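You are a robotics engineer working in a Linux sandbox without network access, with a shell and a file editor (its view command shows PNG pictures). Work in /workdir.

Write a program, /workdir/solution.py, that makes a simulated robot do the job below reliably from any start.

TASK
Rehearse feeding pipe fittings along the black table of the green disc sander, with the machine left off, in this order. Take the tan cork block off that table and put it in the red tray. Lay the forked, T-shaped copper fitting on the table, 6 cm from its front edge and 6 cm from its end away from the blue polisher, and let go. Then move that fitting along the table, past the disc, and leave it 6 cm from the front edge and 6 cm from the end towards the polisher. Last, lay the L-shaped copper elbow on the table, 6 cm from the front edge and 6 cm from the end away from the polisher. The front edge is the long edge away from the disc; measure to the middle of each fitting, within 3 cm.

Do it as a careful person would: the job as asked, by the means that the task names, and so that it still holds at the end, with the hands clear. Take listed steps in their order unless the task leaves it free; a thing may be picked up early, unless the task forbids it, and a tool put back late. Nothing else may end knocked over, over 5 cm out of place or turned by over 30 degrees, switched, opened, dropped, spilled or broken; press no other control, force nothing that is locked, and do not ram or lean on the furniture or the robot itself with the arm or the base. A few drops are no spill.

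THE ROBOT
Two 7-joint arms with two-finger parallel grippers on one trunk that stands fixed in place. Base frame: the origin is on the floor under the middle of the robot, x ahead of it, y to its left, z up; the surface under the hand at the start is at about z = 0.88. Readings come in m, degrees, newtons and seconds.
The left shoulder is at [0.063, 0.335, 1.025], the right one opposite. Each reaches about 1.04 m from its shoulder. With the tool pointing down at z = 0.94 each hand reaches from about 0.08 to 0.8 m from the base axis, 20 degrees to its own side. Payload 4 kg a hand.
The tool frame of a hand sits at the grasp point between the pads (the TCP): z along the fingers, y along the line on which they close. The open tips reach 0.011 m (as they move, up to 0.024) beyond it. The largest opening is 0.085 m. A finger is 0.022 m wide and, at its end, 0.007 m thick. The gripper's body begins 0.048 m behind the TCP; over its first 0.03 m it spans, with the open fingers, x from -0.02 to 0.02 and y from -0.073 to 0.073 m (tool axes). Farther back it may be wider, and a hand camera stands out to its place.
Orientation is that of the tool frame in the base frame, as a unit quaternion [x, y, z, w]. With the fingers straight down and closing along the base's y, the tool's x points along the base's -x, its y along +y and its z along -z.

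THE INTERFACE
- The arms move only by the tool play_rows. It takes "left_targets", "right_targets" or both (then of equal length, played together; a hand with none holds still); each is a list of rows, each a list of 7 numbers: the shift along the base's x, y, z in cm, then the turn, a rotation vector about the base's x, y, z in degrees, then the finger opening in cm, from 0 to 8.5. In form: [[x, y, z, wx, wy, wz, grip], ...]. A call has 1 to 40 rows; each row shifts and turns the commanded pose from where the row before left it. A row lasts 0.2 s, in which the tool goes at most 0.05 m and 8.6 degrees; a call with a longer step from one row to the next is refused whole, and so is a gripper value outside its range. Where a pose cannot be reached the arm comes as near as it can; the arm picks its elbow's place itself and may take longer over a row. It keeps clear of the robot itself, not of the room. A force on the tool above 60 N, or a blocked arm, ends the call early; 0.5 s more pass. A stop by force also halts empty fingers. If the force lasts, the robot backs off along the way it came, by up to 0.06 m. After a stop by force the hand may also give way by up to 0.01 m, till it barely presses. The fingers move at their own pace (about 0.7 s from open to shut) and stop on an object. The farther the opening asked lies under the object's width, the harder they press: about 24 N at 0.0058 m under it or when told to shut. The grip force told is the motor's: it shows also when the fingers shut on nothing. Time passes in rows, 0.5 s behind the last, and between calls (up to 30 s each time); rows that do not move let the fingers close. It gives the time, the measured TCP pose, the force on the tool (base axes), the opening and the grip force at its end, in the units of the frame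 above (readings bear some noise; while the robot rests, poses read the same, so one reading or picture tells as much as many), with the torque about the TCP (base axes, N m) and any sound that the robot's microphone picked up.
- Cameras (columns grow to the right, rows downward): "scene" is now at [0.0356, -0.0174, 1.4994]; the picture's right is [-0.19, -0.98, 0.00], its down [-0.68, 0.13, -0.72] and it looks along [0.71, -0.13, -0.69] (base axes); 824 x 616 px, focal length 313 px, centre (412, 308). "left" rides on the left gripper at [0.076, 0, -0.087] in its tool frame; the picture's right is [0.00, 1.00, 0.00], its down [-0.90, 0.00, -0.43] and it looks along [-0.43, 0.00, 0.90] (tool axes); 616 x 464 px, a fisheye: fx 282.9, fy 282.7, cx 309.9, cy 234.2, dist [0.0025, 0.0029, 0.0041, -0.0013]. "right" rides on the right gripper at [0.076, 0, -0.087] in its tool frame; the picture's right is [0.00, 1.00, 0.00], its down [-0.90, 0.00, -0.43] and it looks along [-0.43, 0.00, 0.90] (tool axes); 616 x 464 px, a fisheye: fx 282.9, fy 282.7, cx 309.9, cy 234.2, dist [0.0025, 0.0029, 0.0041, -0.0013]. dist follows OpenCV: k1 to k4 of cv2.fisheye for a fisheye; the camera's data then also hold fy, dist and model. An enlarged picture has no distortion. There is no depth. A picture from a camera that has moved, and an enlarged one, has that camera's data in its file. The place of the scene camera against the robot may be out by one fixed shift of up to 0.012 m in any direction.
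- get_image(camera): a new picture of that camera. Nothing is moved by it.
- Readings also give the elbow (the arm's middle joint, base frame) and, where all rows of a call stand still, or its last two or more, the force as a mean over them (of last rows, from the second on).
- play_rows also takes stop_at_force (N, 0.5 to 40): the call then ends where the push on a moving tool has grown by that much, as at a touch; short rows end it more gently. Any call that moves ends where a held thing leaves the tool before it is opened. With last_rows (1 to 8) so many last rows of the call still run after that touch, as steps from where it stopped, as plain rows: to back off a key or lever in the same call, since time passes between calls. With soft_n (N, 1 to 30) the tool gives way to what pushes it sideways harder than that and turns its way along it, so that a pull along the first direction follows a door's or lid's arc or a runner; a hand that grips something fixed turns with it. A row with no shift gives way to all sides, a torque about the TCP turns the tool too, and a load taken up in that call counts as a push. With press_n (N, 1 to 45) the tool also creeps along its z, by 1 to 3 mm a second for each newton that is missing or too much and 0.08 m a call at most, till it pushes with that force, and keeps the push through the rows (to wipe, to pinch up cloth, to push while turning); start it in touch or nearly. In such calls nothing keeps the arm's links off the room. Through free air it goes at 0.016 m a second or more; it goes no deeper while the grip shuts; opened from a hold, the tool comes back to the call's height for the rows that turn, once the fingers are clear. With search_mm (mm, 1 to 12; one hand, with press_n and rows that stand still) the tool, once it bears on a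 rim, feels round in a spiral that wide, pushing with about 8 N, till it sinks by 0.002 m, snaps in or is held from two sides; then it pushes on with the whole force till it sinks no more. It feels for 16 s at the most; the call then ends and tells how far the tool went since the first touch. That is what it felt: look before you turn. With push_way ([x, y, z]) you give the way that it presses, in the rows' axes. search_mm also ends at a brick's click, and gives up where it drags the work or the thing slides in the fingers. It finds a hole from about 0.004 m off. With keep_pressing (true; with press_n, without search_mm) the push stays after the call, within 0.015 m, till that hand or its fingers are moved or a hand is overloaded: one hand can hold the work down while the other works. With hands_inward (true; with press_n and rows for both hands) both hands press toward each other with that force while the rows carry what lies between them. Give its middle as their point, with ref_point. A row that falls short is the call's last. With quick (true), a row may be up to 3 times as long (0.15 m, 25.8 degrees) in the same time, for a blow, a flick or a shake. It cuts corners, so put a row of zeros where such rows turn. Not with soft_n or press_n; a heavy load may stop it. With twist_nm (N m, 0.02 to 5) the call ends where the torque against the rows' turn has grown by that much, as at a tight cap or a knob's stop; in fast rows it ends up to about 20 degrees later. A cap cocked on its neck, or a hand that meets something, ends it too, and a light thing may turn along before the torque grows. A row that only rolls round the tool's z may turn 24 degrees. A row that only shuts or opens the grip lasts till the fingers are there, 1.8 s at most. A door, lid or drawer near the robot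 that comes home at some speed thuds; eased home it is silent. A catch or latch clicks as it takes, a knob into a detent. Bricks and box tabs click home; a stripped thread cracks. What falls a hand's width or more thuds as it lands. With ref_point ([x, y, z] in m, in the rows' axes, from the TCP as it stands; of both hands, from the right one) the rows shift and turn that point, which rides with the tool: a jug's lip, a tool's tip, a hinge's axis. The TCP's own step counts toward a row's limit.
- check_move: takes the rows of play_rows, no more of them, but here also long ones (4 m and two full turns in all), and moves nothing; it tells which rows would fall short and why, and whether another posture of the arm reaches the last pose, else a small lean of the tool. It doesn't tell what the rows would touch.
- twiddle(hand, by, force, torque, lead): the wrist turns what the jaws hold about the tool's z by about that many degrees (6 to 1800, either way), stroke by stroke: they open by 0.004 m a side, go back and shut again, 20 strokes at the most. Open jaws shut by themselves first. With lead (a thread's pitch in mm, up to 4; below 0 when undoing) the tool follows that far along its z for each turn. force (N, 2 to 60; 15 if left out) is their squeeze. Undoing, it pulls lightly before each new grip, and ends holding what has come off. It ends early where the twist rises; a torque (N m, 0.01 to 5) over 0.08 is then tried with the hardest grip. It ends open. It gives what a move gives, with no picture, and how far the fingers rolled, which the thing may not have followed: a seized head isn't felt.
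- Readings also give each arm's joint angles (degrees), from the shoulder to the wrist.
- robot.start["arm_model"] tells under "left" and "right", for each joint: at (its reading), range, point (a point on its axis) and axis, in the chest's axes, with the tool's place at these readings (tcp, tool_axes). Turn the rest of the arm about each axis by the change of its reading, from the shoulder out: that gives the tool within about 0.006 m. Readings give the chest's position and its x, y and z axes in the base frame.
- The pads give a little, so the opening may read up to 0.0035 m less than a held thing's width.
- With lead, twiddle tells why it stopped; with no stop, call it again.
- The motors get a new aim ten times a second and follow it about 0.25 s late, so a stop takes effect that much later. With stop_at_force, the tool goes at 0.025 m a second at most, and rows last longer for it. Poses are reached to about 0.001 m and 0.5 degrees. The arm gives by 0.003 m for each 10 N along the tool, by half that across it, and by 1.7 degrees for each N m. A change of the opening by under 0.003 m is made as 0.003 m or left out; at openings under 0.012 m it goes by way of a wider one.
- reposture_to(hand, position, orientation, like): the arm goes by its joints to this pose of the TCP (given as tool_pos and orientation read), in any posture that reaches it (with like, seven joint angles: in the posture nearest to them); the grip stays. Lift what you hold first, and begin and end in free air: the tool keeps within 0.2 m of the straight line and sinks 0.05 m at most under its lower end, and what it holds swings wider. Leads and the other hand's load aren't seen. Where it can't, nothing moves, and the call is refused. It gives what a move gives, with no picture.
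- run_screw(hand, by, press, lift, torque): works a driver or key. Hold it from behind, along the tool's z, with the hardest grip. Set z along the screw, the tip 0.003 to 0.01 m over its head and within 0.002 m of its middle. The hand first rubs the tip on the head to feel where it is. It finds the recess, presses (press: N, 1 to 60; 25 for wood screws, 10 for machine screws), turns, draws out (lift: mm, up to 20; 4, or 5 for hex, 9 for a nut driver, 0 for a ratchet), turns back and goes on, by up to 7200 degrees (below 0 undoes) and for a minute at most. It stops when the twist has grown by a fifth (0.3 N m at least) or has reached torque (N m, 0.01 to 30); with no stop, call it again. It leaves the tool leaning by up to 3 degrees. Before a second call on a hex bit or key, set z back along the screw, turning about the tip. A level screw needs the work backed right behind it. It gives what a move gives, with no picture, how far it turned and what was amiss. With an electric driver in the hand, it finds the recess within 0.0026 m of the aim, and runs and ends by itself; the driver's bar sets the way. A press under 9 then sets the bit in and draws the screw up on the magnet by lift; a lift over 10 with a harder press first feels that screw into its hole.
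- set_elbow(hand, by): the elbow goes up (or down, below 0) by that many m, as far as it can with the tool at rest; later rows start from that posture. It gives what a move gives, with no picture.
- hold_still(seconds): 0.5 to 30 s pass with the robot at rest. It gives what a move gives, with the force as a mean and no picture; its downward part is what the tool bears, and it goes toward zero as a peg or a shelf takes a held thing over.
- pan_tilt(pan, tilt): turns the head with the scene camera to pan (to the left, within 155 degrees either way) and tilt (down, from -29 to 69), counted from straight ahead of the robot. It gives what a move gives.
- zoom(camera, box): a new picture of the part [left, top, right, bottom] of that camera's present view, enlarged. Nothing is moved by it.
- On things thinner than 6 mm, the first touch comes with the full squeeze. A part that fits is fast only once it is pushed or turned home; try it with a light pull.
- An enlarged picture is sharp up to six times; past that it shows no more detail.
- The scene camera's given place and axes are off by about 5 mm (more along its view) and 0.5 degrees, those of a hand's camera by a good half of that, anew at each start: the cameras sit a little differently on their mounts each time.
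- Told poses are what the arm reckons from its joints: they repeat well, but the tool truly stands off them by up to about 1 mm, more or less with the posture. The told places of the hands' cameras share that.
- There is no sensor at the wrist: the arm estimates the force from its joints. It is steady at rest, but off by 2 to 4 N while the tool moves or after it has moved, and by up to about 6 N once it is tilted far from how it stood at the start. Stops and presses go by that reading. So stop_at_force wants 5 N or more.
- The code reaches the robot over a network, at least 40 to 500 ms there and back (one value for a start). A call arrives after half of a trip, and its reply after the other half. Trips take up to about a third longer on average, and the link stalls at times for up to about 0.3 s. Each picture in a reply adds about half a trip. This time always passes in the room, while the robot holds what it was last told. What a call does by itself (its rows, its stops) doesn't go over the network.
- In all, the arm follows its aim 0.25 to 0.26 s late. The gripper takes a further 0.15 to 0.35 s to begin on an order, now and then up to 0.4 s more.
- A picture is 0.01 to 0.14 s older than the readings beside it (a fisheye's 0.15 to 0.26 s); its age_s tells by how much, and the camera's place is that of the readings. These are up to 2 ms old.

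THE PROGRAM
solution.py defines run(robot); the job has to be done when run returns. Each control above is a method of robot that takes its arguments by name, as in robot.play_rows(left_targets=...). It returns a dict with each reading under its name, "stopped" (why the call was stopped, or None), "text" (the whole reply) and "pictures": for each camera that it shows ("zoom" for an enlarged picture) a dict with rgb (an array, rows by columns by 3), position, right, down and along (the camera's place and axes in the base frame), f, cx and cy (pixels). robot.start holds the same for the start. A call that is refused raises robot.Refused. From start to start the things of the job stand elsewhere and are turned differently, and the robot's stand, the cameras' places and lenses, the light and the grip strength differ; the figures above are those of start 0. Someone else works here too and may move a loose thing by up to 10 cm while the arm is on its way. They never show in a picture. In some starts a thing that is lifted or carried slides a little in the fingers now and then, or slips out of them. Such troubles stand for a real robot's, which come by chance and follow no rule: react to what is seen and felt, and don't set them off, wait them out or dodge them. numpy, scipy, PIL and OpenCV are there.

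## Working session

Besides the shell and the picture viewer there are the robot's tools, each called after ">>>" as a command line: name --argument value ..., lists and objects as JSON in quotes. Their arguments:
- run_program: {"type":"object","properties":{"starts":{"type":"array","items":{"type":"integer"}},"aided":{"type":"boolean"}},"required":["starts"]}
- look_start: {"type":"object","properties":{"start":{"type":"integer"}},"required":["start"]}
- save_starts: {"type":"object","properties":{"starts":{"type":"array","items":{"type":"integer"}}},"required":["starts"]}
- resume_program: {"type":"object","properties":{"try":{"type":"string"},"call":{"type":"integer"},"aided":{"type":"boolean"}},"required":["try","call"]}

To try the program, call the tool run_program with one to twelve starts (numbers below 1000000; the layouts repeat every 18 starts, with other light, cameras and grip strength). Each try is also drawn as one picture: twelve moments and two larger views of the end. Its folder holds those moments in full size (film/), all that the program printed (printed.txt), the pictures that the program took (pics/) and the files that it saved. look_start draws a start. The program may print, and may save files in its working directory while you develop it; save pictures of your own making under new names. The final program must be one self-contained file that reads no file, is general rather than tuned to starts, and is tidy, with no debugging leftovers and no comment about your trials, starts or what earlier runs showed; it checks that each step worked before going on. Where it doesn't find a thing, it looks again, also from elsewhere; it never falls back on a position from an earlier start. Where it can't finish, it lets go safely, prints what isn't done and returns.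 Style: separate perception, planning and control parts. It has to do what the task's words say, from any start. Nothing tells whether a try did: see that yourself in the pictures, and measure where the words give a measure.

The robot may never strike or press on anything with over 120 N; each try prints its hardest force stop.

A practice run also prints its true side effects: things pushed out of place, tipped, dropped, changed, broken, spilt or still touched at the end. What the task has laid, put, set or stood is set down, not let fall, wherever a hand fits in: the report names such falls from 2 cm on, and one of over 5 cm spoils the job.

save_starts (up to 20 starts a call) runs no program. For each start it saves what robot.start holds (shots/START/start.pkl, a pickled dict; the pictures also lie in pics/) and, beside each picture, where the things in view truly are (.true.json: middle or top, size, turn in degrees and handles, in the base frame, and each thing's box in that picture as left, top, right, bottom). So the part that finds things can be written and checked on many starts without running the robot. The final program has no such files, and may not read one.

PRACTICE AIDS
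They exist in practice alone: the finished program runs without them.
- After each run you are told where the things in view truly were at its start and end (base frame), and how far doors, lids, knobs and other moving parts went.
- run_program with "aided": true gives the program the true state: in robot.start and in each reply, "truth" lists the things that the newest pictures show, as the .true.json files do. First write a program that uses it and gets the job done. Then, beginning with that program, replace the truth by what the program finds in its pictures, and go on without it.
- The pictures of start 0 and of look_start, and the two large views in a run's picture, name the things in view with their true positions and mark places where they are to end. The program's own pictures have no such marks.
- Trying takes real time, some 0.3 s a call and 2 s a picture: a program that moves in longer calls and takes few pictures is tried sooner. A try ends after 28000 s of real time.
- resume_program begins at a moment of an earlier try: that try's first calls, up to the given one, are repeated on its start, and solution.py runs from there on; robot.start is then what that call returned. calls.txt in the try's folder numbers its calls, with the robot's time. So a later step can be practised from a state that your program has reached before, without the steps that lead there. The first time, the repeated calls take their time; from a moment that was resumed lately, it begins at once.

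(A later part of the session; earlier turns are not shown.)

View /tmp/m0.png

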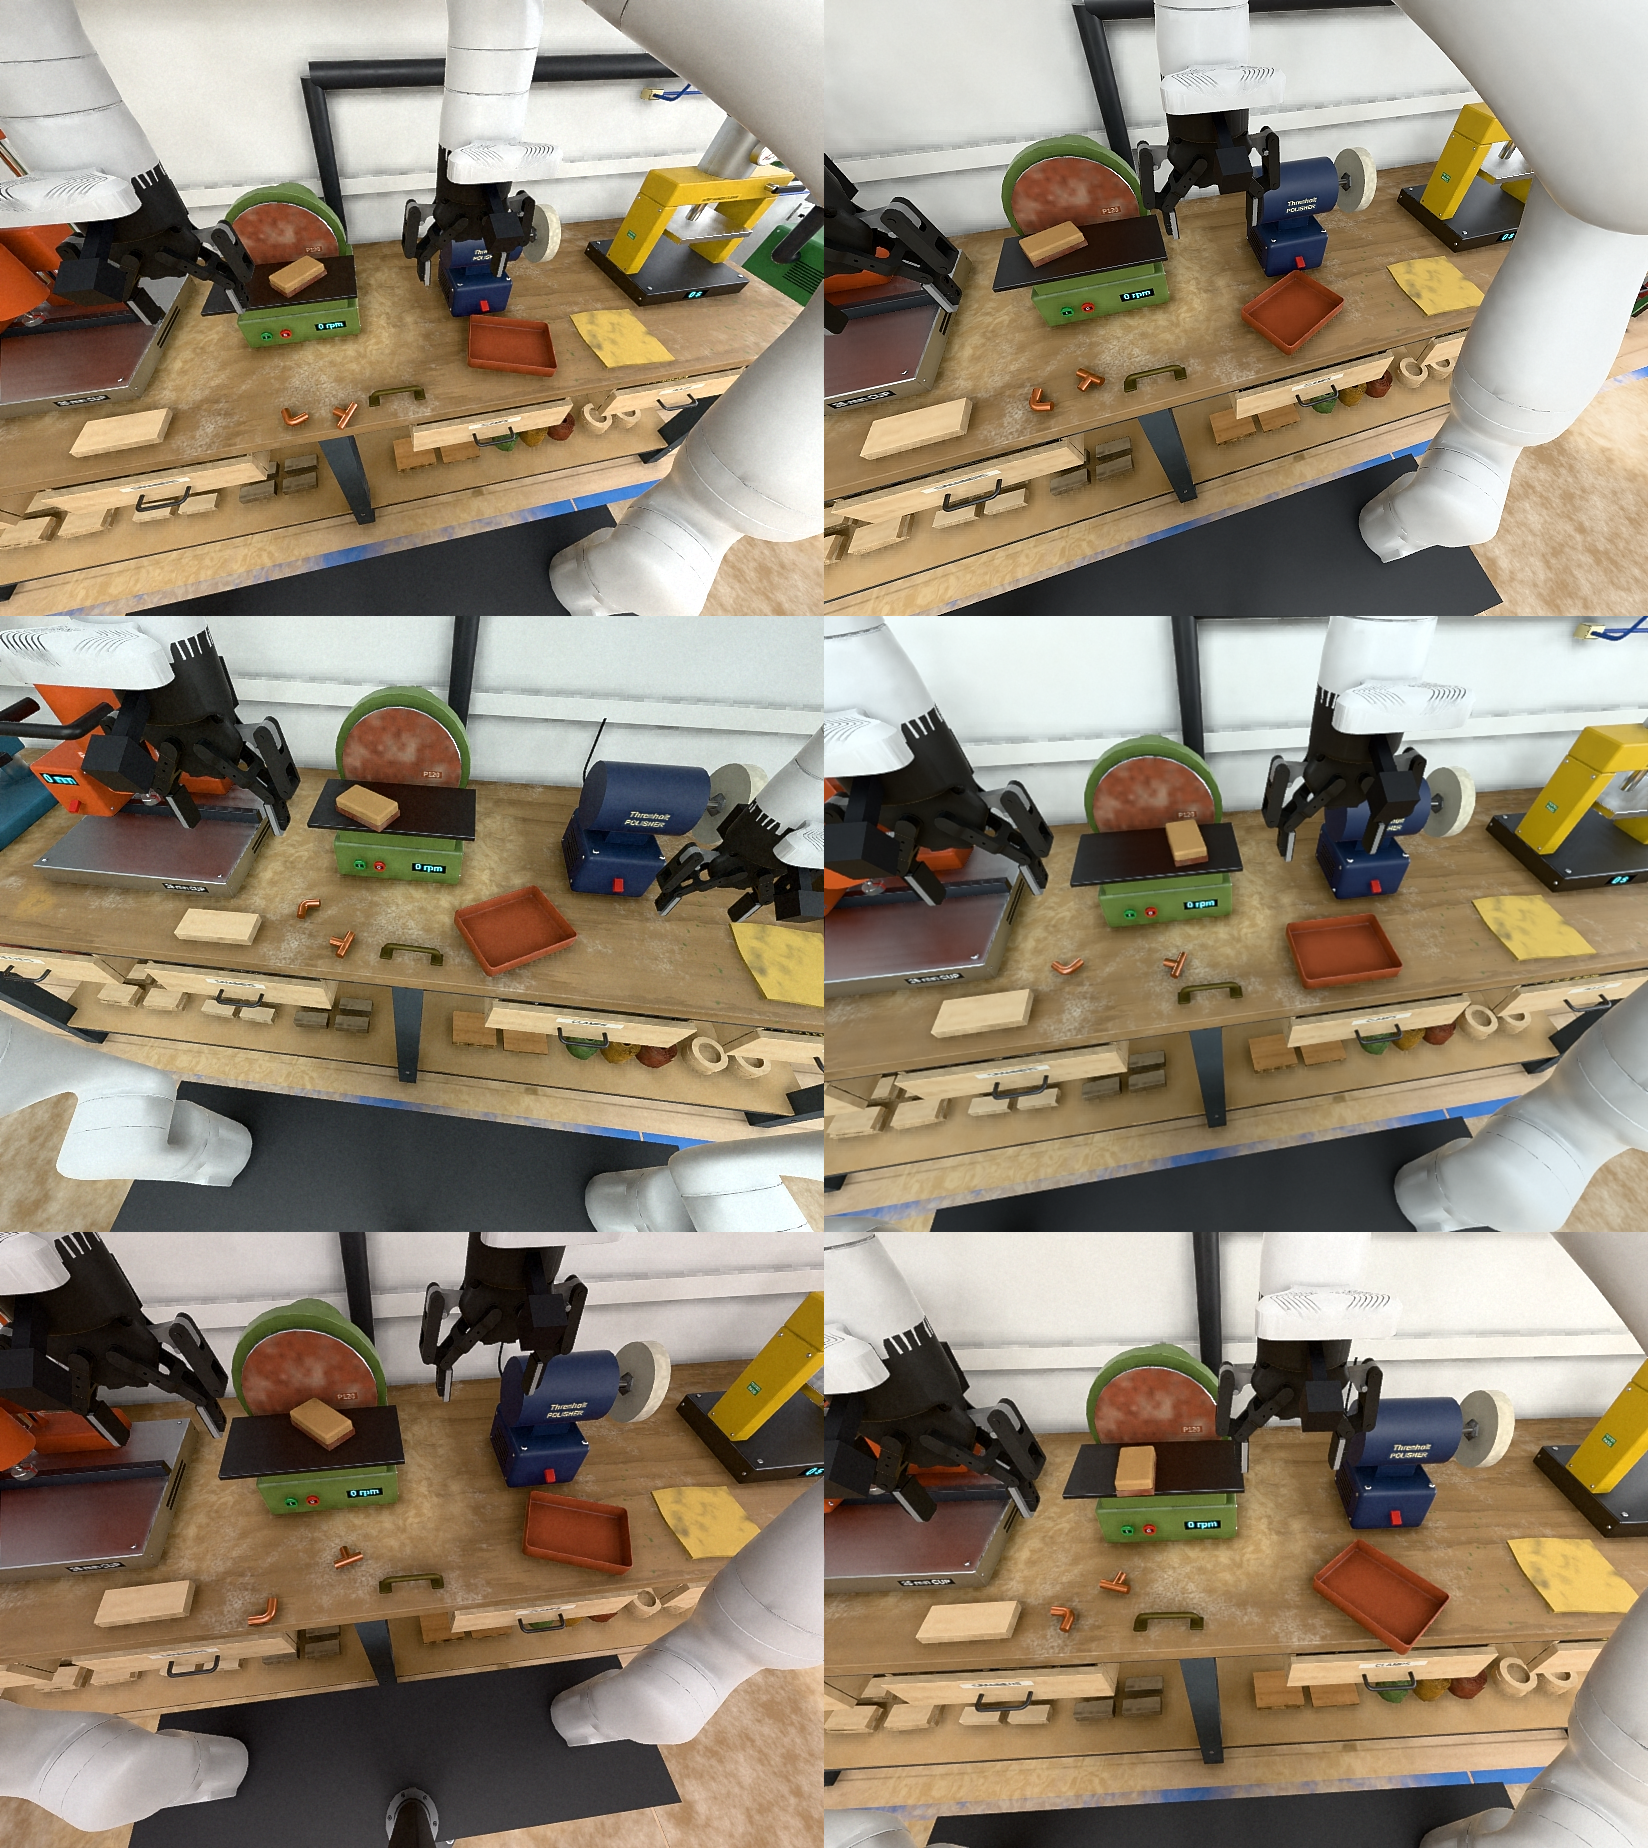

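View /tmp/m1.png

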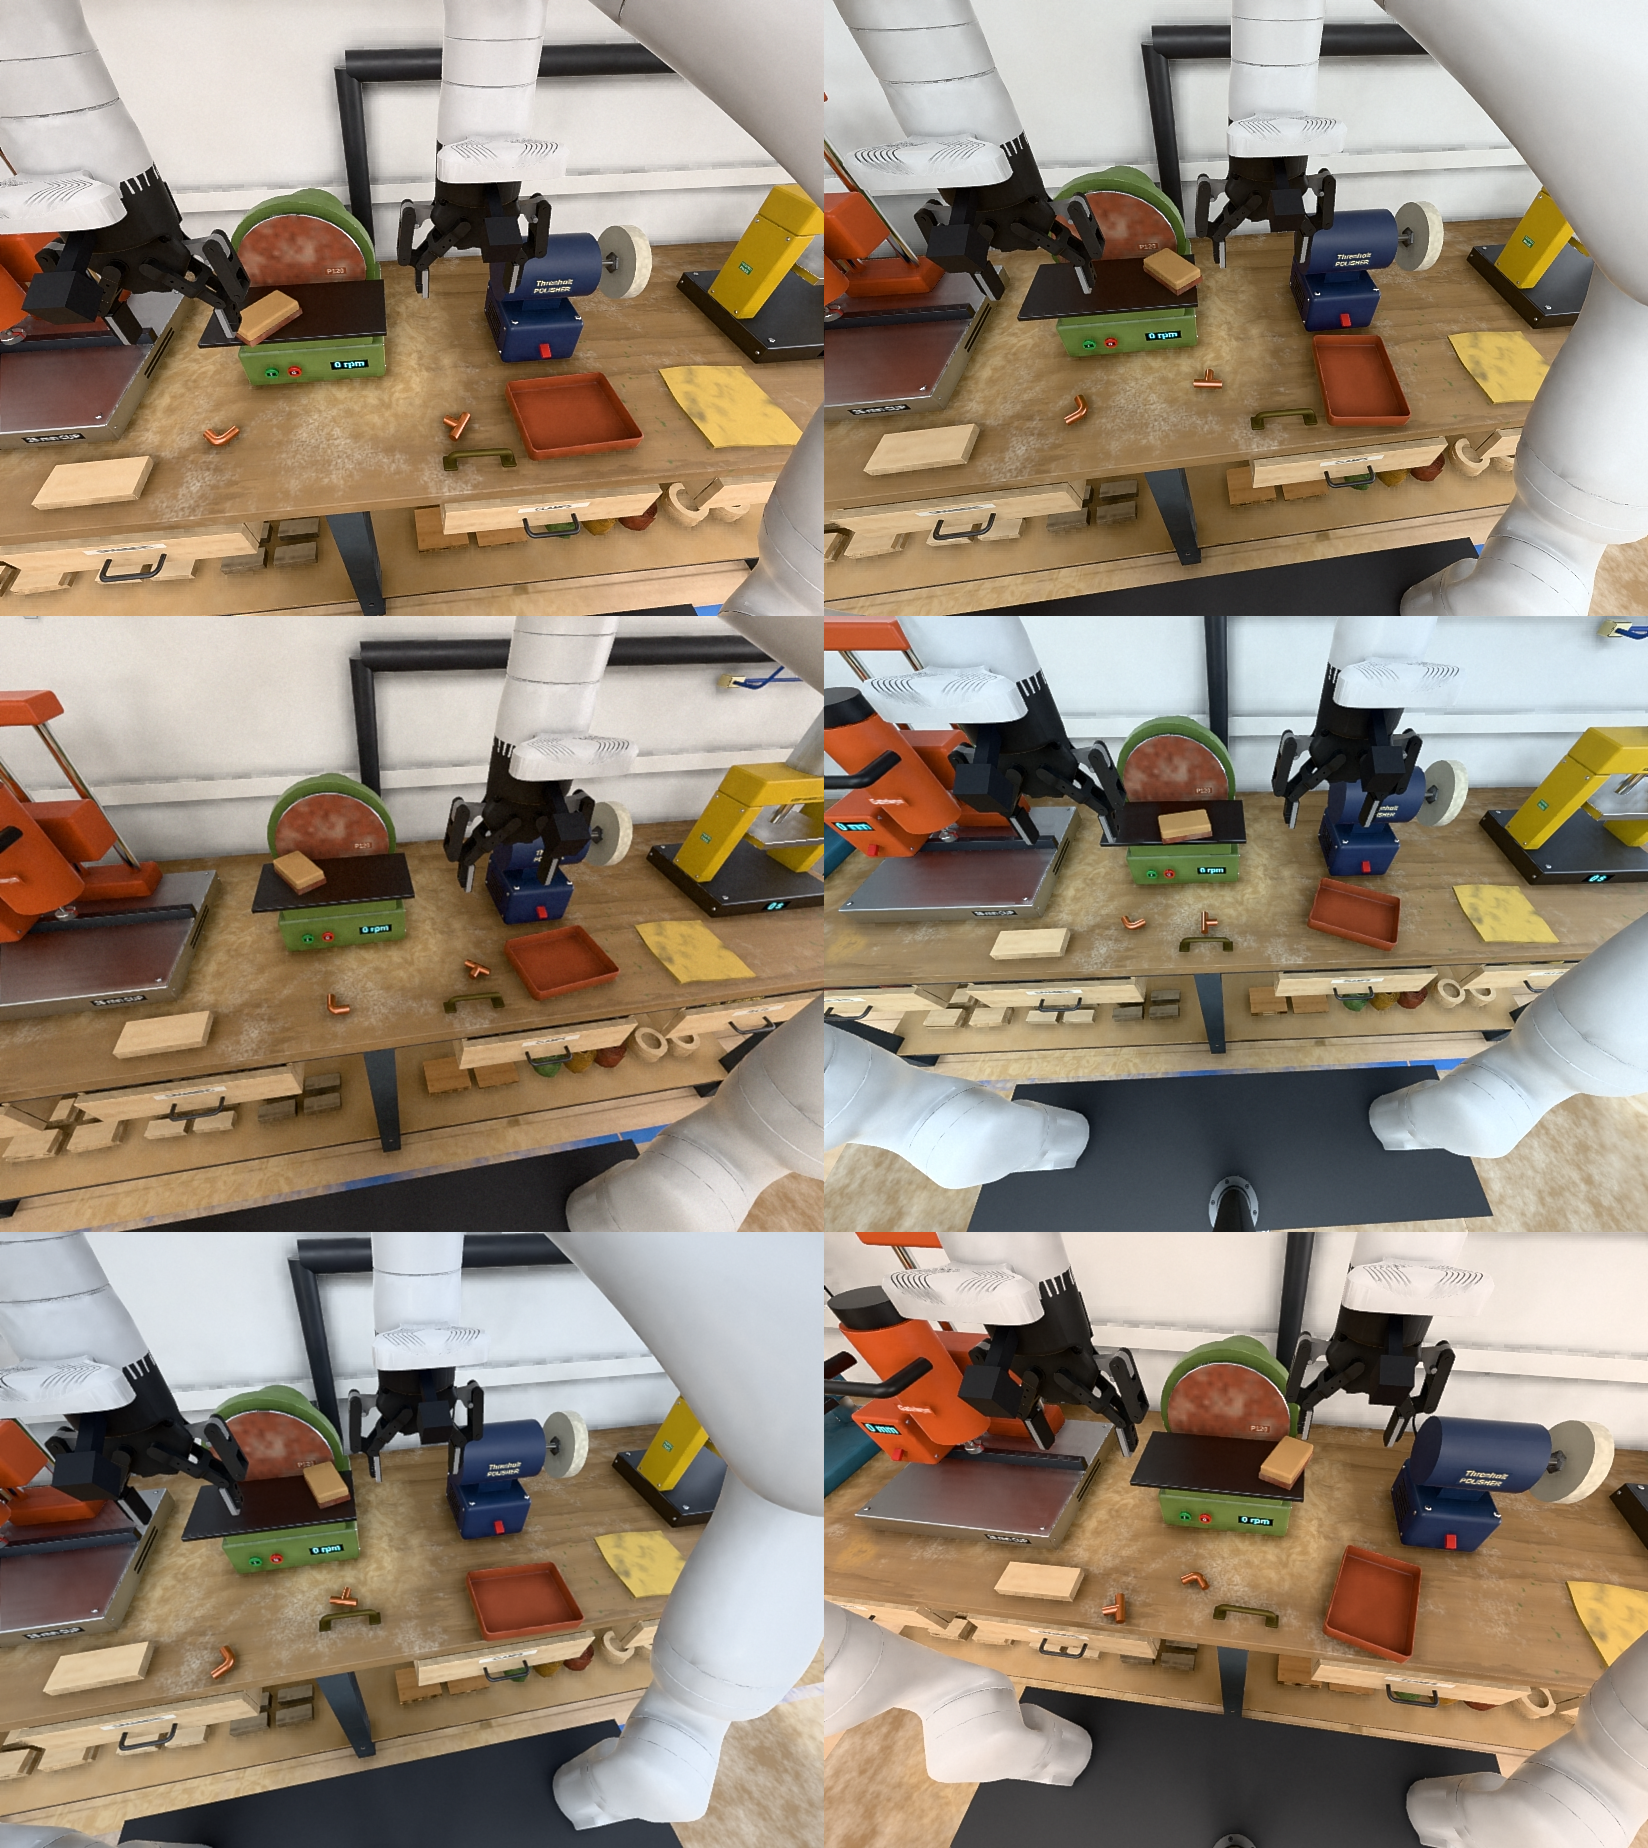

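View /tmp/m2.png

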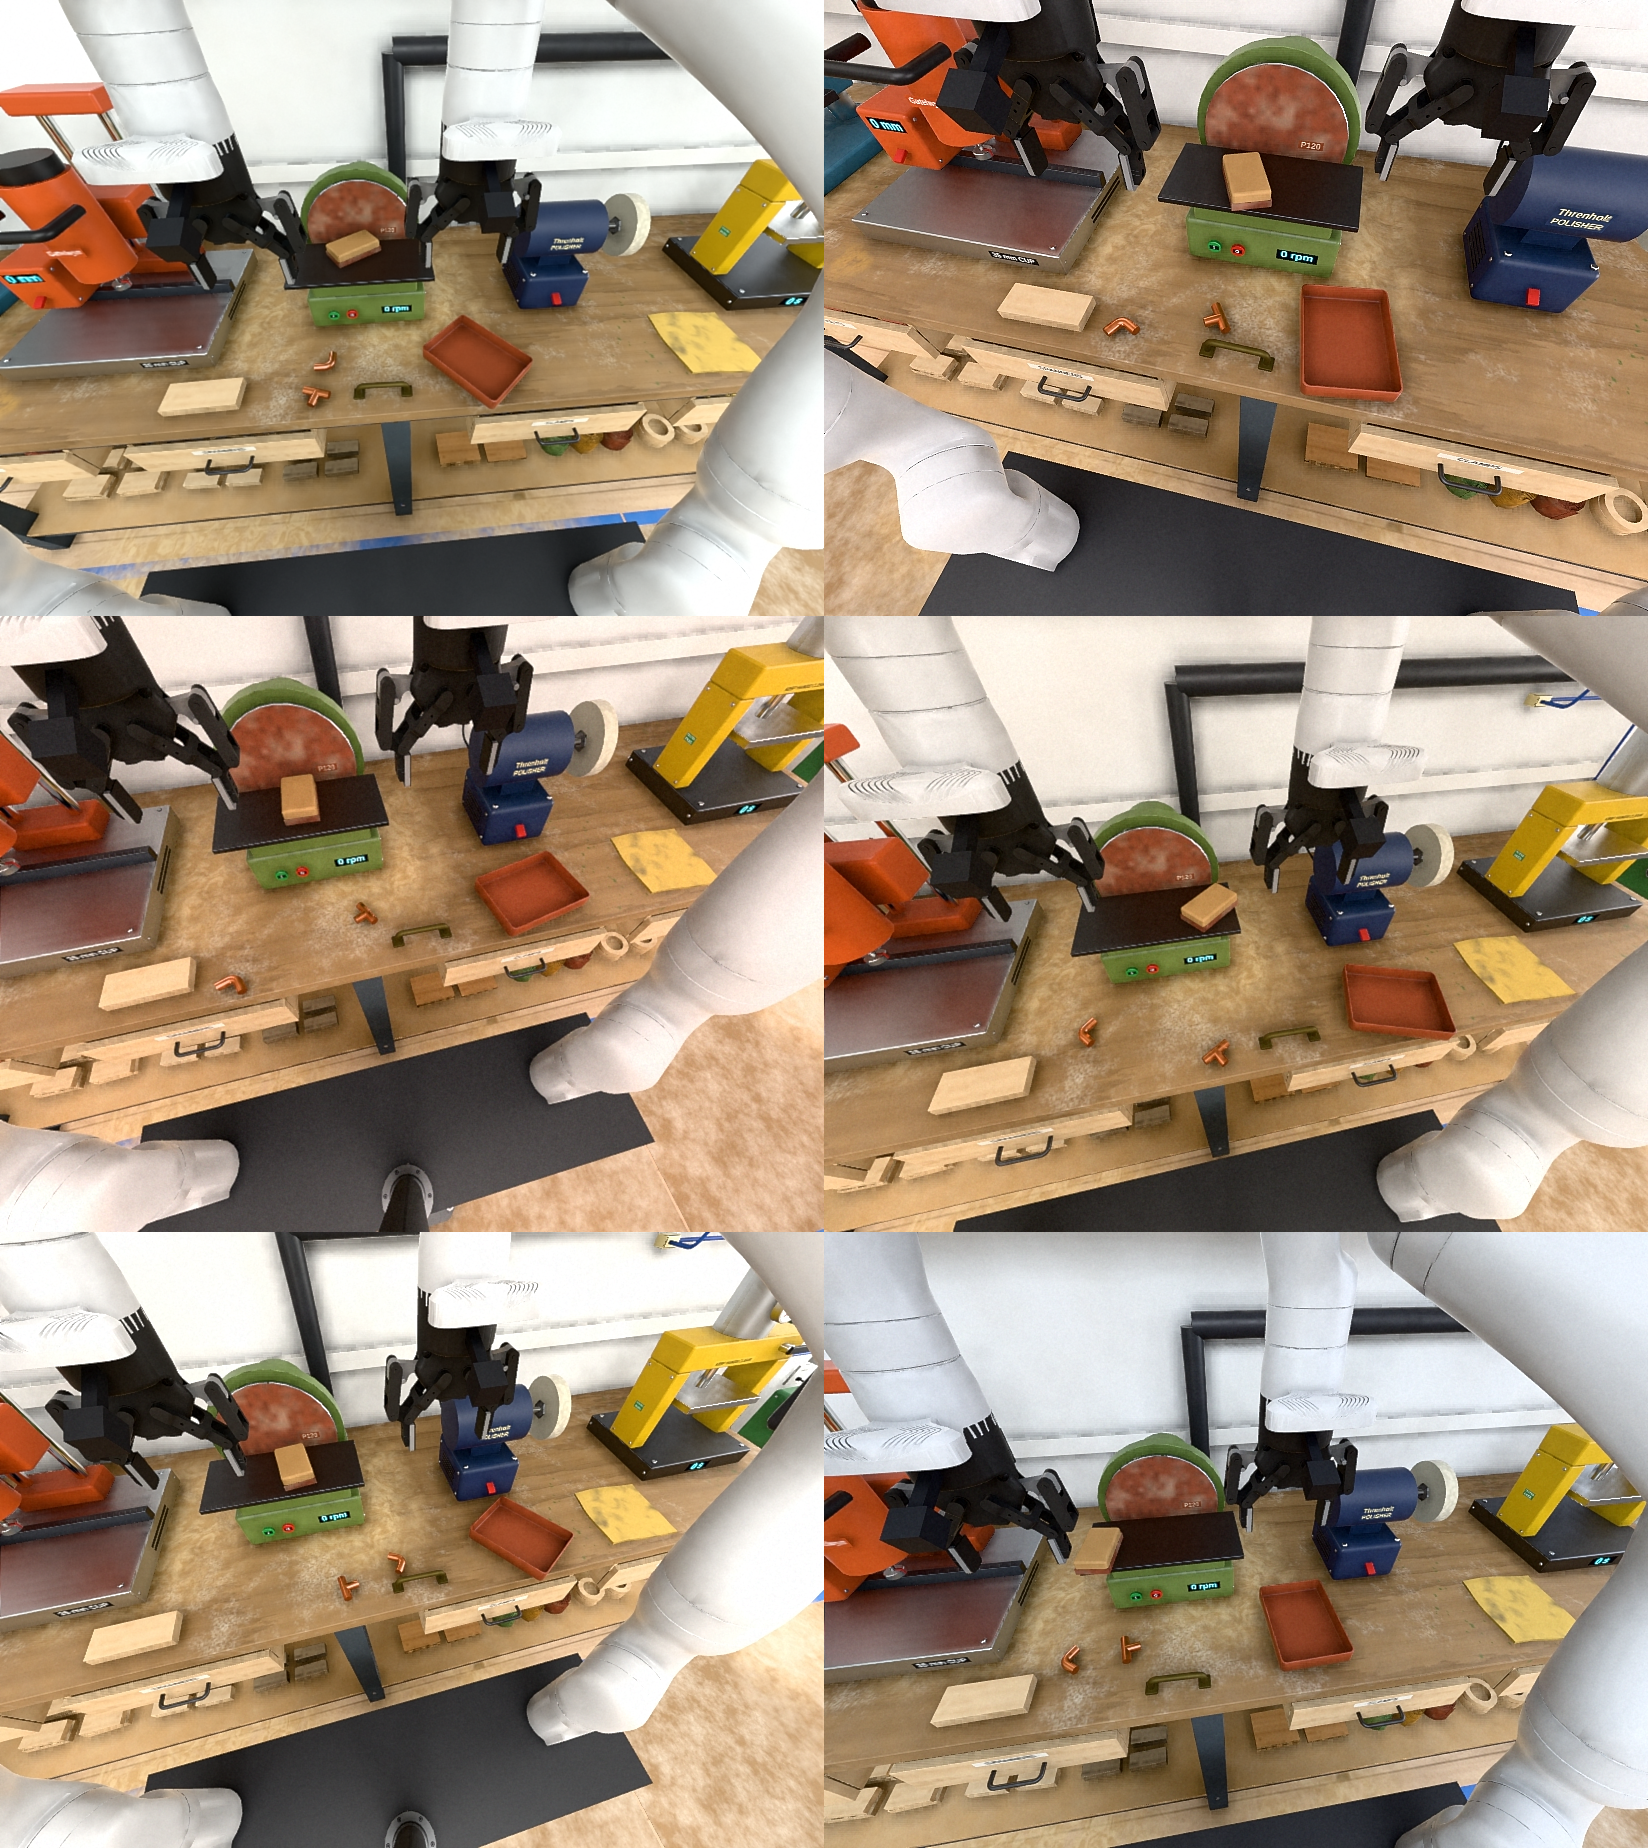

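```bash
cd /workdir; cat > solution.py <<'E'
import numpy as np, pickle, time
from scipy.spatial.transform import Rotation as Rot
def rows(p0,R0,p1,R1,grip):
    d=(np.array(p1)-p0)*100; w=(R1*R0.inv()).as_rotvec(degrees=True)
    n=max(1,int(np.ceil(max(np.linalg.norm(d)/4,np.linalg.norm(w)/8))))
    return [[*map(float,d/n),*map(float,w/n),grip]]*n
def run(robot):
    st=robot.start; log=[]
    D=Rot.from_quat([0,1,0,0])
    def go(h,p,R,g=8.5,**k):
        nonlocal st
        r=rows(np.array(st[h+'_tool_pos']),Rot.from_quat(st[h+'_orientation']),p,R,g)
        c=robot.check_move(**{h+'_targets':r}); print('CHECK',{k:v for k,v in c.items() if k!='pictures'})
        st=robot.play_rows(**{h+'_targets':r},**k); print('MOVE',st['text'][:900],list(st['pictures']), list(st)); log.append(st)
    def pic(c,box=None):
        r=robot.zoom(camera=c,box=box) if box else robot.get_image(camera=c)
        print('PIC',r['text'][:200],list(r),{k:{kk:(vv if kk!='rgb' else vv.shape) for kk,vv in v.items()} for k,v in r['pictures'].items()}); log.append(r)
    go('right',[0.27,-0.42,1.27],D*Rot.from_euler('z',30,degrees=True))
    go('left',[0.42,0.11,1.0],D)
    pic('left'); pic('left',[205,100,410,255]); pic('scene'); pic('right')
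    go('left',[0.36,0.11,1.26],D)
    go('left',[0.55,0.12,1.22],D)
    pic('left'); pic('scene')
    go('left',[0.36,0.11,1.26],D)
    go('left',[0.27,0.42,1.27],Rot.from_euler('z',30,degrees=True)*D)
    pic('scene'); pic('scene',[180,160,420,340]); pic('scene',[260,370,440,470])
    pickle.dump(log,open('log.pkl','wb'))
E
```

```text
(no output)
```

>>> run_program --starts '[0]' --aided true

```text
start 0: the program ran to its end; ended at 21 s after 21 calls; force stops 0; side effects: none; picture: runs/002_start0/film.png
truly, at the start (base frame, m): cork sanding block middle [0.611, 0.119, 1.094], turned 132.0 degrees; red knob tray middle [0.497, -0.351, 0.897], turned -109.0 degrees; copper tee middle [0.388, 0.061, 0.889], turned -34.0 degrees; sander table top [0.61, 0.15, 1.08], turned -90.0 degrees; copper elbow middle [0.399, 0.161, 0.889], turned -157.0 degrees; dull salvaged pull middle [0.409, -0.056, 0.9], turned -92.0 degrees; sanding disc middle [0.701, 0.15, 1.1], turned to 0.0 degrees (shut 0.0, open 360.0); disc sander stop button middle [0.603, 0.188, 0.93], slid to -0.0 (shut 0.0, open 0.003); disc sander start button middle [0.603, 0.232, 0.93], slid to -0.0 (shut 0.0, open 0.003)
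truly, at the end (base frame, m): cork sanding block middle [0.611, 0.119, 1.094], turned 132.0 degrees; red knob tray middle [0.497, -0.351, 0.897], turned -109.0 degrees; copper tee middle [0.388, 0.061, 0.889], turned -34.0 degrees; sander table top [0.61, 0.15, 1.08], turned -90.0 degrees; copper elbow middle [0.399, 0.161, 0.889], turned -157.0 degrees; oak offcut middle [0.428, 0.493, 0.891], turned -89.0 degrees
truly, parts that move: sanding disc turns from 0 (shut) to 360 (open) degrees: 0 at the start, 0 to 0 on the way, 0 at the end; disc sander stop button slides from 0 (shut) to 3 (open) mm: -0 at the start, -0 to -0 on the way, -0 at the end; disc sander start button slides from 0 (shut) to 3 (open) mm: -0 at the start, -0 to -0 on the way, -0 at the end
0.232, 0.93]], 'moves': 'slides', 'axis': [1.0, 0.0, 0.0], 'now': -0.0, 'shut_open': [0.0, 0.003]}]}
MOVE t: 19.8
left_tool_pos: [0.2714, 0.4194, 1.271]
left_orientation: [-0.259, 0.966, -0.003, -0.001]
left_ft_force: [-0.5, 0.0, -1.0]
left_ft_torque: [-0.23, 0.06, -0.15]
left_width: 0.0852
left_grip_force: 0.1
left_joint angles: [4.5, -8.4, 21.2, 71.7, 3.0, 116.3, 167.9]
left_elbow: [0.001, 0.3401, 1.4412]
right_tool_pos: [0.2706, -0.4197, 1.2705]
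right_orientation: [0.261, 0.965, -0.001, 0.001]
right_ft_force: [0.0, 1.0, -0.4]
right_ft_torque: [-0.19, -0.06, 0.06]
right_width: 0.0852
right_grip_force: 0.0
right_joint angles: [5.8, -8.8, 21.6, 72.0, 3.7, 116.0, 167.1]
right_elbow: [-0.0011, -0.342, 1.441]
left joints allow a turn about the tool's z of: [10.0, -350.0]
chest position: [-0.0, 0.0001, 1.0249]
chest axes: [[1.0, 0.0, 0.0], [0.0, 1.0, 0.0], [0.0, 0.0, 1.0]]
head pan, tilt: [-10.7, 44.0] [] ['stopped', 'text', 't', 'left_tool_pos', 'left_orientation', 'left_ft_force', 'left_ft_torque', 'left_width', 'left_grip_force', 'left_joint angles', 'left_elbow', 'right_tool_pos', 'right_orientation', 'right_ft_force', 'right_ft_torque', 'right_width', 'right_grip_force', 'right_joint angles', 'right_elbow', "left joints allow a turn about the tool's z of", 'chest position', 'chest axes', 'head pan, tilt', 'truth', 'pictures']
PIC taken ['stopped', 'text', 'taken', 'truth', 'pictures'] {'scene': {'position': array([ 0.0356, -0.0174,  1.4994]), 'right': array([-0.1861, -0.9825,  0.    ]), 'down': array([-0.6827,  0.1293, -0.7192]), 'along': array([ 0.7066, -0.1338, -0.6948]), 'f': 313.4, 'cx': 412.0, 'cy': 308.0, 'age_s': 0.042, 'rgb': (616, 824, 3)}}
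PIC 3.42 times; it has an f, cx and cy of its own ['stopped', 'text', '3.42 times; it has an f, cx and cy of its own', 'truth', 'pictures'] {'zoom': {'position': array([ 0.0356, -0.0174,  1.4994]), 'right': array([-0.1861, -0.9825,  0.    ]), 'down': array([-0.6827,  0.1293, -0.7192]), 'along': array([ 0.7066, -0.1338, -0.6948]), 'f': 1072.5, 'cx': 795.3, 'cy': 506.5, 'age_s': 0.022, 'rgb': (616, 824, 3)}}
PIC 4.58 times; it has an f, cx and cy of its own ['stopped', 'text', '4.58 times; it has an f, cx and cy of its own', 'truth', 'pictures'] {'zoom': {'position': array([ 0.0356, -0.0174,  1.4994]), 'right': array([-0.1861, -0.9825,  0.    ]), 'down': array([-0.6827,  0.1293, -0.7192]), 'along': array([ 0.7066, -0.1338, -0.6948]), 'f': 1434.7, 'cx': 695.8, 'cy': -204.7, 'age_s': 0.025, 'rgb': (616, 824, 3)}}
```

```bash
cd /workdir; ls runs/002_start0 runs/002_start0/*/; cat runs/002_start0/calls.txt | cut -c1-200; grep -a -E "^(CHECK|PIC)" runs/002_start0/printed.txt | cut -c1-700 | head -9; grep -a "joint angles:" runs/002_start0/printed.txt | cut -c1-100
```

```text
runs/002_start0:
calls.txt
film
film.png
log.pkl
pics
printed.txt
solution.py

runs/002_start0/film/:
00_0s.png
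01_6s.png
02_6s.png
03_8s.png
04_13s.png
05_13s.png
06_14s.png
07_14s.png
08_20s.png
09_20s.png
10_20s.png
11_21s.png

runs/002_start0/pics/:
000_left.json
000_left.png
000_right.json
000_right.png
000_scene.json
000_scene.png
006_left.json
006_left.png
007_zoom.json
007_zoom.png
008_scene.json
008_scene.png
009_right.json
009_right.png
015_left.json
015_left.png
016_scene.json
016_scene.png
022_scene.json
022_scene.png
023_zoom.json
023_zoom.png
024_zoom.json
024_zoom.png
1 0.3 s check_move
2 3.5 s play_rows
3 3.9 s check_move
4 6.3 s play_rows
5 6.7 s get_image
6 7.2 s zoom
7 7.7 s get_image
8 8.2 s get_image
9 8.7 s check_move
10 10.9 s play_rows
11 11.2 s check_move
12 13.0 s play_rows
13 13.4 s get_image
14 13.9 s get_image
15 14.3 s check_move
16 16.0 s play_rows
17 16.4 s check_move
18 19.8 s play_rows
19 20.1 s get_image
20 20.6 s zoom
21 21.1 s zoom
CHECK {'stopped': None, 'text': 'every row is in reach', 'every row is in reach': '', 'truth': [{'name': 'cork sanding block', 'centre': [0.611, 0.119, 1.094], 'size': [0.1, 0.058, 0.028], 'yaw': 132.0, 'tilt': 0, 'foot_top_z': [1.08, 1.108]}, {'name': 'red knob tray', 'centre': [0.497, -0.351, 0.897], 'size': [0.2, 0.15, 0.035], 'yaw': -109.0, 'tilt': 0, 'foot_top_z': [0.88, 0.915]}, {'name': 'copper tee', 'centre': [0.388, 0.061, 0.889], 'size': [0.056, 0.039, 0.018], 'yaw': -34.0, 'tilt': 0, 'foot_top_z': [0.88, 0.898]}, {'name': 'sander table', 'top': [0.61, 0.15, 1.08], 'size': [0.28, 0.13], 'yaw': -90.0}, {'name': 'copper elbow', 'centre': [0.399, 0.161, 0.889], 'size': [0.052, 0.049, 
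CHECK {'stopped': None, 'text': 'every row is in reach', 'every row is in reach': '', 'truth': [{'name': 'cork sanding block', 'centre': [0.611, 0.119, 1.094], 'size': [0.1, 0.058, 0.028], 'yaw': 132.0, 'tilt': 0, 'foot_top_z': [1.08, 1.108]}, {'name': 'red knob tray', 'centre': [0.497, -0.351, 0.897], 'size': [0.2, 0.15, 0.035], 'yaw': -109.0, 'tilt': 0, 'foot_top_z': [0.88, 0.915]}, {'name': 'copper tee', 'centre': [0.388, 0.061, 0.889], 'size': [0.056, 0.039, 0.018], 'yaw': -34.0, 'tilt': 0, 'foot_top_z': [0.88, 0.898]}, {'name': 'sander table', 'top': [0.61, 0.15, 1.08], 'size': [0.28, 0.13], 'yaw': -90.0}, {'name': 'copper elbow', 'centre': [0.399, 0.161, 0.889], 'size': [0.052, 0.049, 
PIC taken ['stopped', 'text', 'taken', 'truth', 'pictures'] {'left': {'position': array([0.3423, 0.11  , 1.0866]), 'right': array([ 4.0e-04,  1.0e+00, -1.9e-03]), 'down': array([9.028e-01, 5.000e-04, 4.301e-01]), 'along': array([ 0.4301, -0.0019, -0.9028]), 'f': 282.9, 'cx': 309.9, 'cy': 234.2, 'fy': 282.7, 'dist': array([ 0.0025,  0.0029,  0.0041, -0.0013]), 'model': 'fisheye', 'age_s': 0.221, 'rgb': (464, 616, 3)}}
PIC 2.64 times; it has an f, cx and cy of its own ['stopped', 'text', '2.64 times; it has an f, cx and cy of its own', 'truth', 'pictures'] {'zoom': {'position': array([0.3423, 0.11  , 1.0864]), 'right': array([ 4.0e-04,  1.0e+00, -1.7e-03]), 'down': array([9.029e-01, 4.000e-04, 4.299e-01]), 'along': array([ 0.4299, -0.0017, -0.9029]), 'f': 747.8, 'cx': 315.8, 'cy': 481.1, 'age_s': 0.234, 'rgb': (616, 616, 3)}}
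PIC taken ['stopped', 'text', 'taken', 'truth', 'pictures'] {'scene': {'position': array([ 0.0356, -0.0174,  1.4994]), 'right': array([-0.1861, -0.9825,  0.    ]), 'down': array([-0.6827,  0.1293, -0.7192]), 'along': array([ 0.7066, -0.1338, -0.6948]), 'f': 313.4, 'cx': 412.0, 'cy': 308.0, 'age_s': 0.037, 'rgb': (616, 824, 3)}}
PIC taken ['stopped', 'text', 'taken', 'truth', 'pictures'] {'right': {'position': array([ 0.2046, -0.3807,  1.3568]), 'right': array([ 0.5034,  0.864 , -0.0028]), 'down': array([ 0.7796, -0.4528,  0.4326]), 'along': array([ 0.3725, -0.2199, -0.9016]), 'f': 282.9, 'cx': 309.9, 'cy': 234.2, 'fy': 282.7, 'dist': array([ 0.0025,  0.0029,  0.0041, -0.0013]), 'model': 'fisheye', 'age_s': 0.169, 'rgb': (464, 616, 3)}}
CHECK {'stopped': None, 'text': 'every row is in reach', 'every row is in reach': '', 'truth': [{'name': 'cork sanding block', 'centre': [0.611, 0.119, 1.094], 'size': [0.1, 0.058, 0.028], 'yaw': 132.0, 'tilt': 0, 'foot_top_z': [1.08, 1.108]}, {'name': 'red knob tray', 'centre': [0.497, -0.351, 0.897], 'size': [0.2, 0.15, 0.035], 'yaw': -109.0, 'tilt': 0, 'foot_top_z': [0.88, 0.915]}, {'name': 'copper tee', 'centre': [0.388, 0.061, 0.889], 'size': [0.056, 0.039, 0.018], 'yaw': -34.0, 'tilt': 0, 'foot_top_z': [0.88, 0.898]}, {'name': 'copper elbow', 'centre': [0.399, 0.161, 0.889], 'size': [0.052, 0.049, 0.025], 'yaw': -157.0, 'tilt': 0, 'foot_top_z': [0.876, 0.902]}, {'name': 'dull salvaged 
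CHECK {'stopped': None, 'text': 'left hand would fall short: row 4, 5 (row 4: joint 6 at its end (1 is at the shoulder); short by 0.017 m and 1.0 degrees; no clear posture reaches the last pose from here; it does with the tool turned by [0.0, -15.0, 0.0] degrees about the base axes)', 'left hand would fall short': 'row 4, 5 (row 4: joint 6 at its end (1 is at the shoulder); short by 0.017 m and 1.0 degrees; no clear posture reaches the last pose from here; it does with the tool turned by [0.0, -15.0, 0.0] degrees about the base axes)', 'truth': [{'name': 'cork sanding block', 'centre': [0.611, 0.119, 1.094], 'size': [0.1, 0.058, 0.028], 'yaw': 132.0, 'tilt': 0, 'foot_top_z': [1.08, 1.108]}, 
PIC taken ['stopped', 'text', 'taken', 'truth', 'pictures'] {'left': {'position': array([0.4176, 0.1184, 1.3166]), 'right': array([ 0.0016,  1.    , -0.0046]), 'down': array([8.999e-01, 7.000e-04, 4.361e-01]), 'along': array([ 0.4361, -0.0048, -0.8999]), 'f': 282.9, 'cx': 309.9, 'cy': 234.2, 'fy': 282.7, 'dist': array([ 0.0025,  0.0029,  0.0041, -0.0013]), 'model': 'fisheye', 'age_s': 0.222, 'rgb': (464, 616, 3)}}
left_joint angles: [28.0, 4.9, -2.6, 60.8, 0.2, 114.3, 149.5]
right_joint angles: [5.8, -8.8, 21.6, 72.0, 3.7, 116.0, 167.0]
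left_joint angles: [27.4, 18.2, -5.2, 93.5, 1.8, 68.6, 147.0]
right_joint angles: [5.8, -8.8, 21.6, 72.0, 3.7, 116.0, 167.0]
left_joint angles: [32.6, 12.0, -5.1, 52.7, 1.2, 115.0, 142.9]
right_joint angles: [5.8, -8.9, 21.5, 72.0, 3.7, 116.0, 167.0]
left_joint angles: [24.6, 29.2, -3.5, 32.9, 1.9, 117.6, 153.3]
right_joint angles: [5.8, -8.8, 21.6, 72.0, 3.7, 116.0, 167.0]
left_joint angles: [31.3, 12.0, -7.3, 53.0, 1.8, 114.8, 142.2]
right_joint angles: [5.8, -8.8, 21.6, 72.0, 3.7, 116.1, 167.0]
left_joint angles: [4.5, -8.4, 21.2, 71.7, 3.0, 116.3, 167.9]
right_joint angles: [5.8, -8.8, 21.6, 72.0, 3.7, 116.0, 167.1]
```

View /workdir/runs/002_start0/film.png

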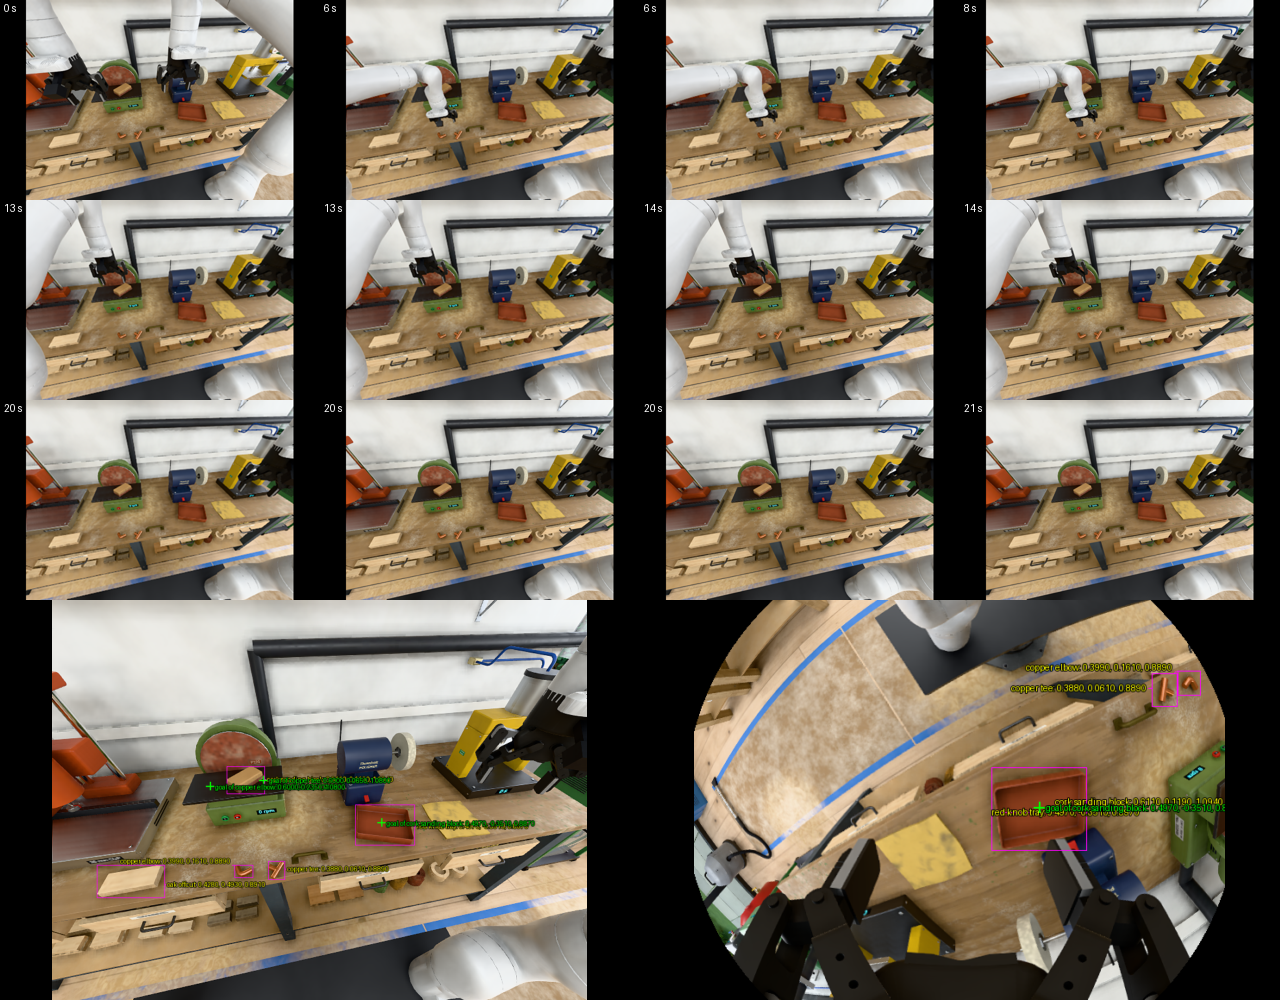

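```bash
cd /workdir; python3 -c "
from PIL import Image
P='runs/002_start0/pics/'
W=Image.new('RGB',(824+616,616*2))
W.paste(Image.open(P+'023_zoom.png'),(0,0));W.paste(Image.open(P+'024_zoom.png'),(0,616))
W.paste(Image.open(P+'007_zoom.png'),(824,0));W.paste(Image.open(P+'015_left.png'),(824,616))
W.save('/tmp/a.png')"
```

```text
(no output)
```

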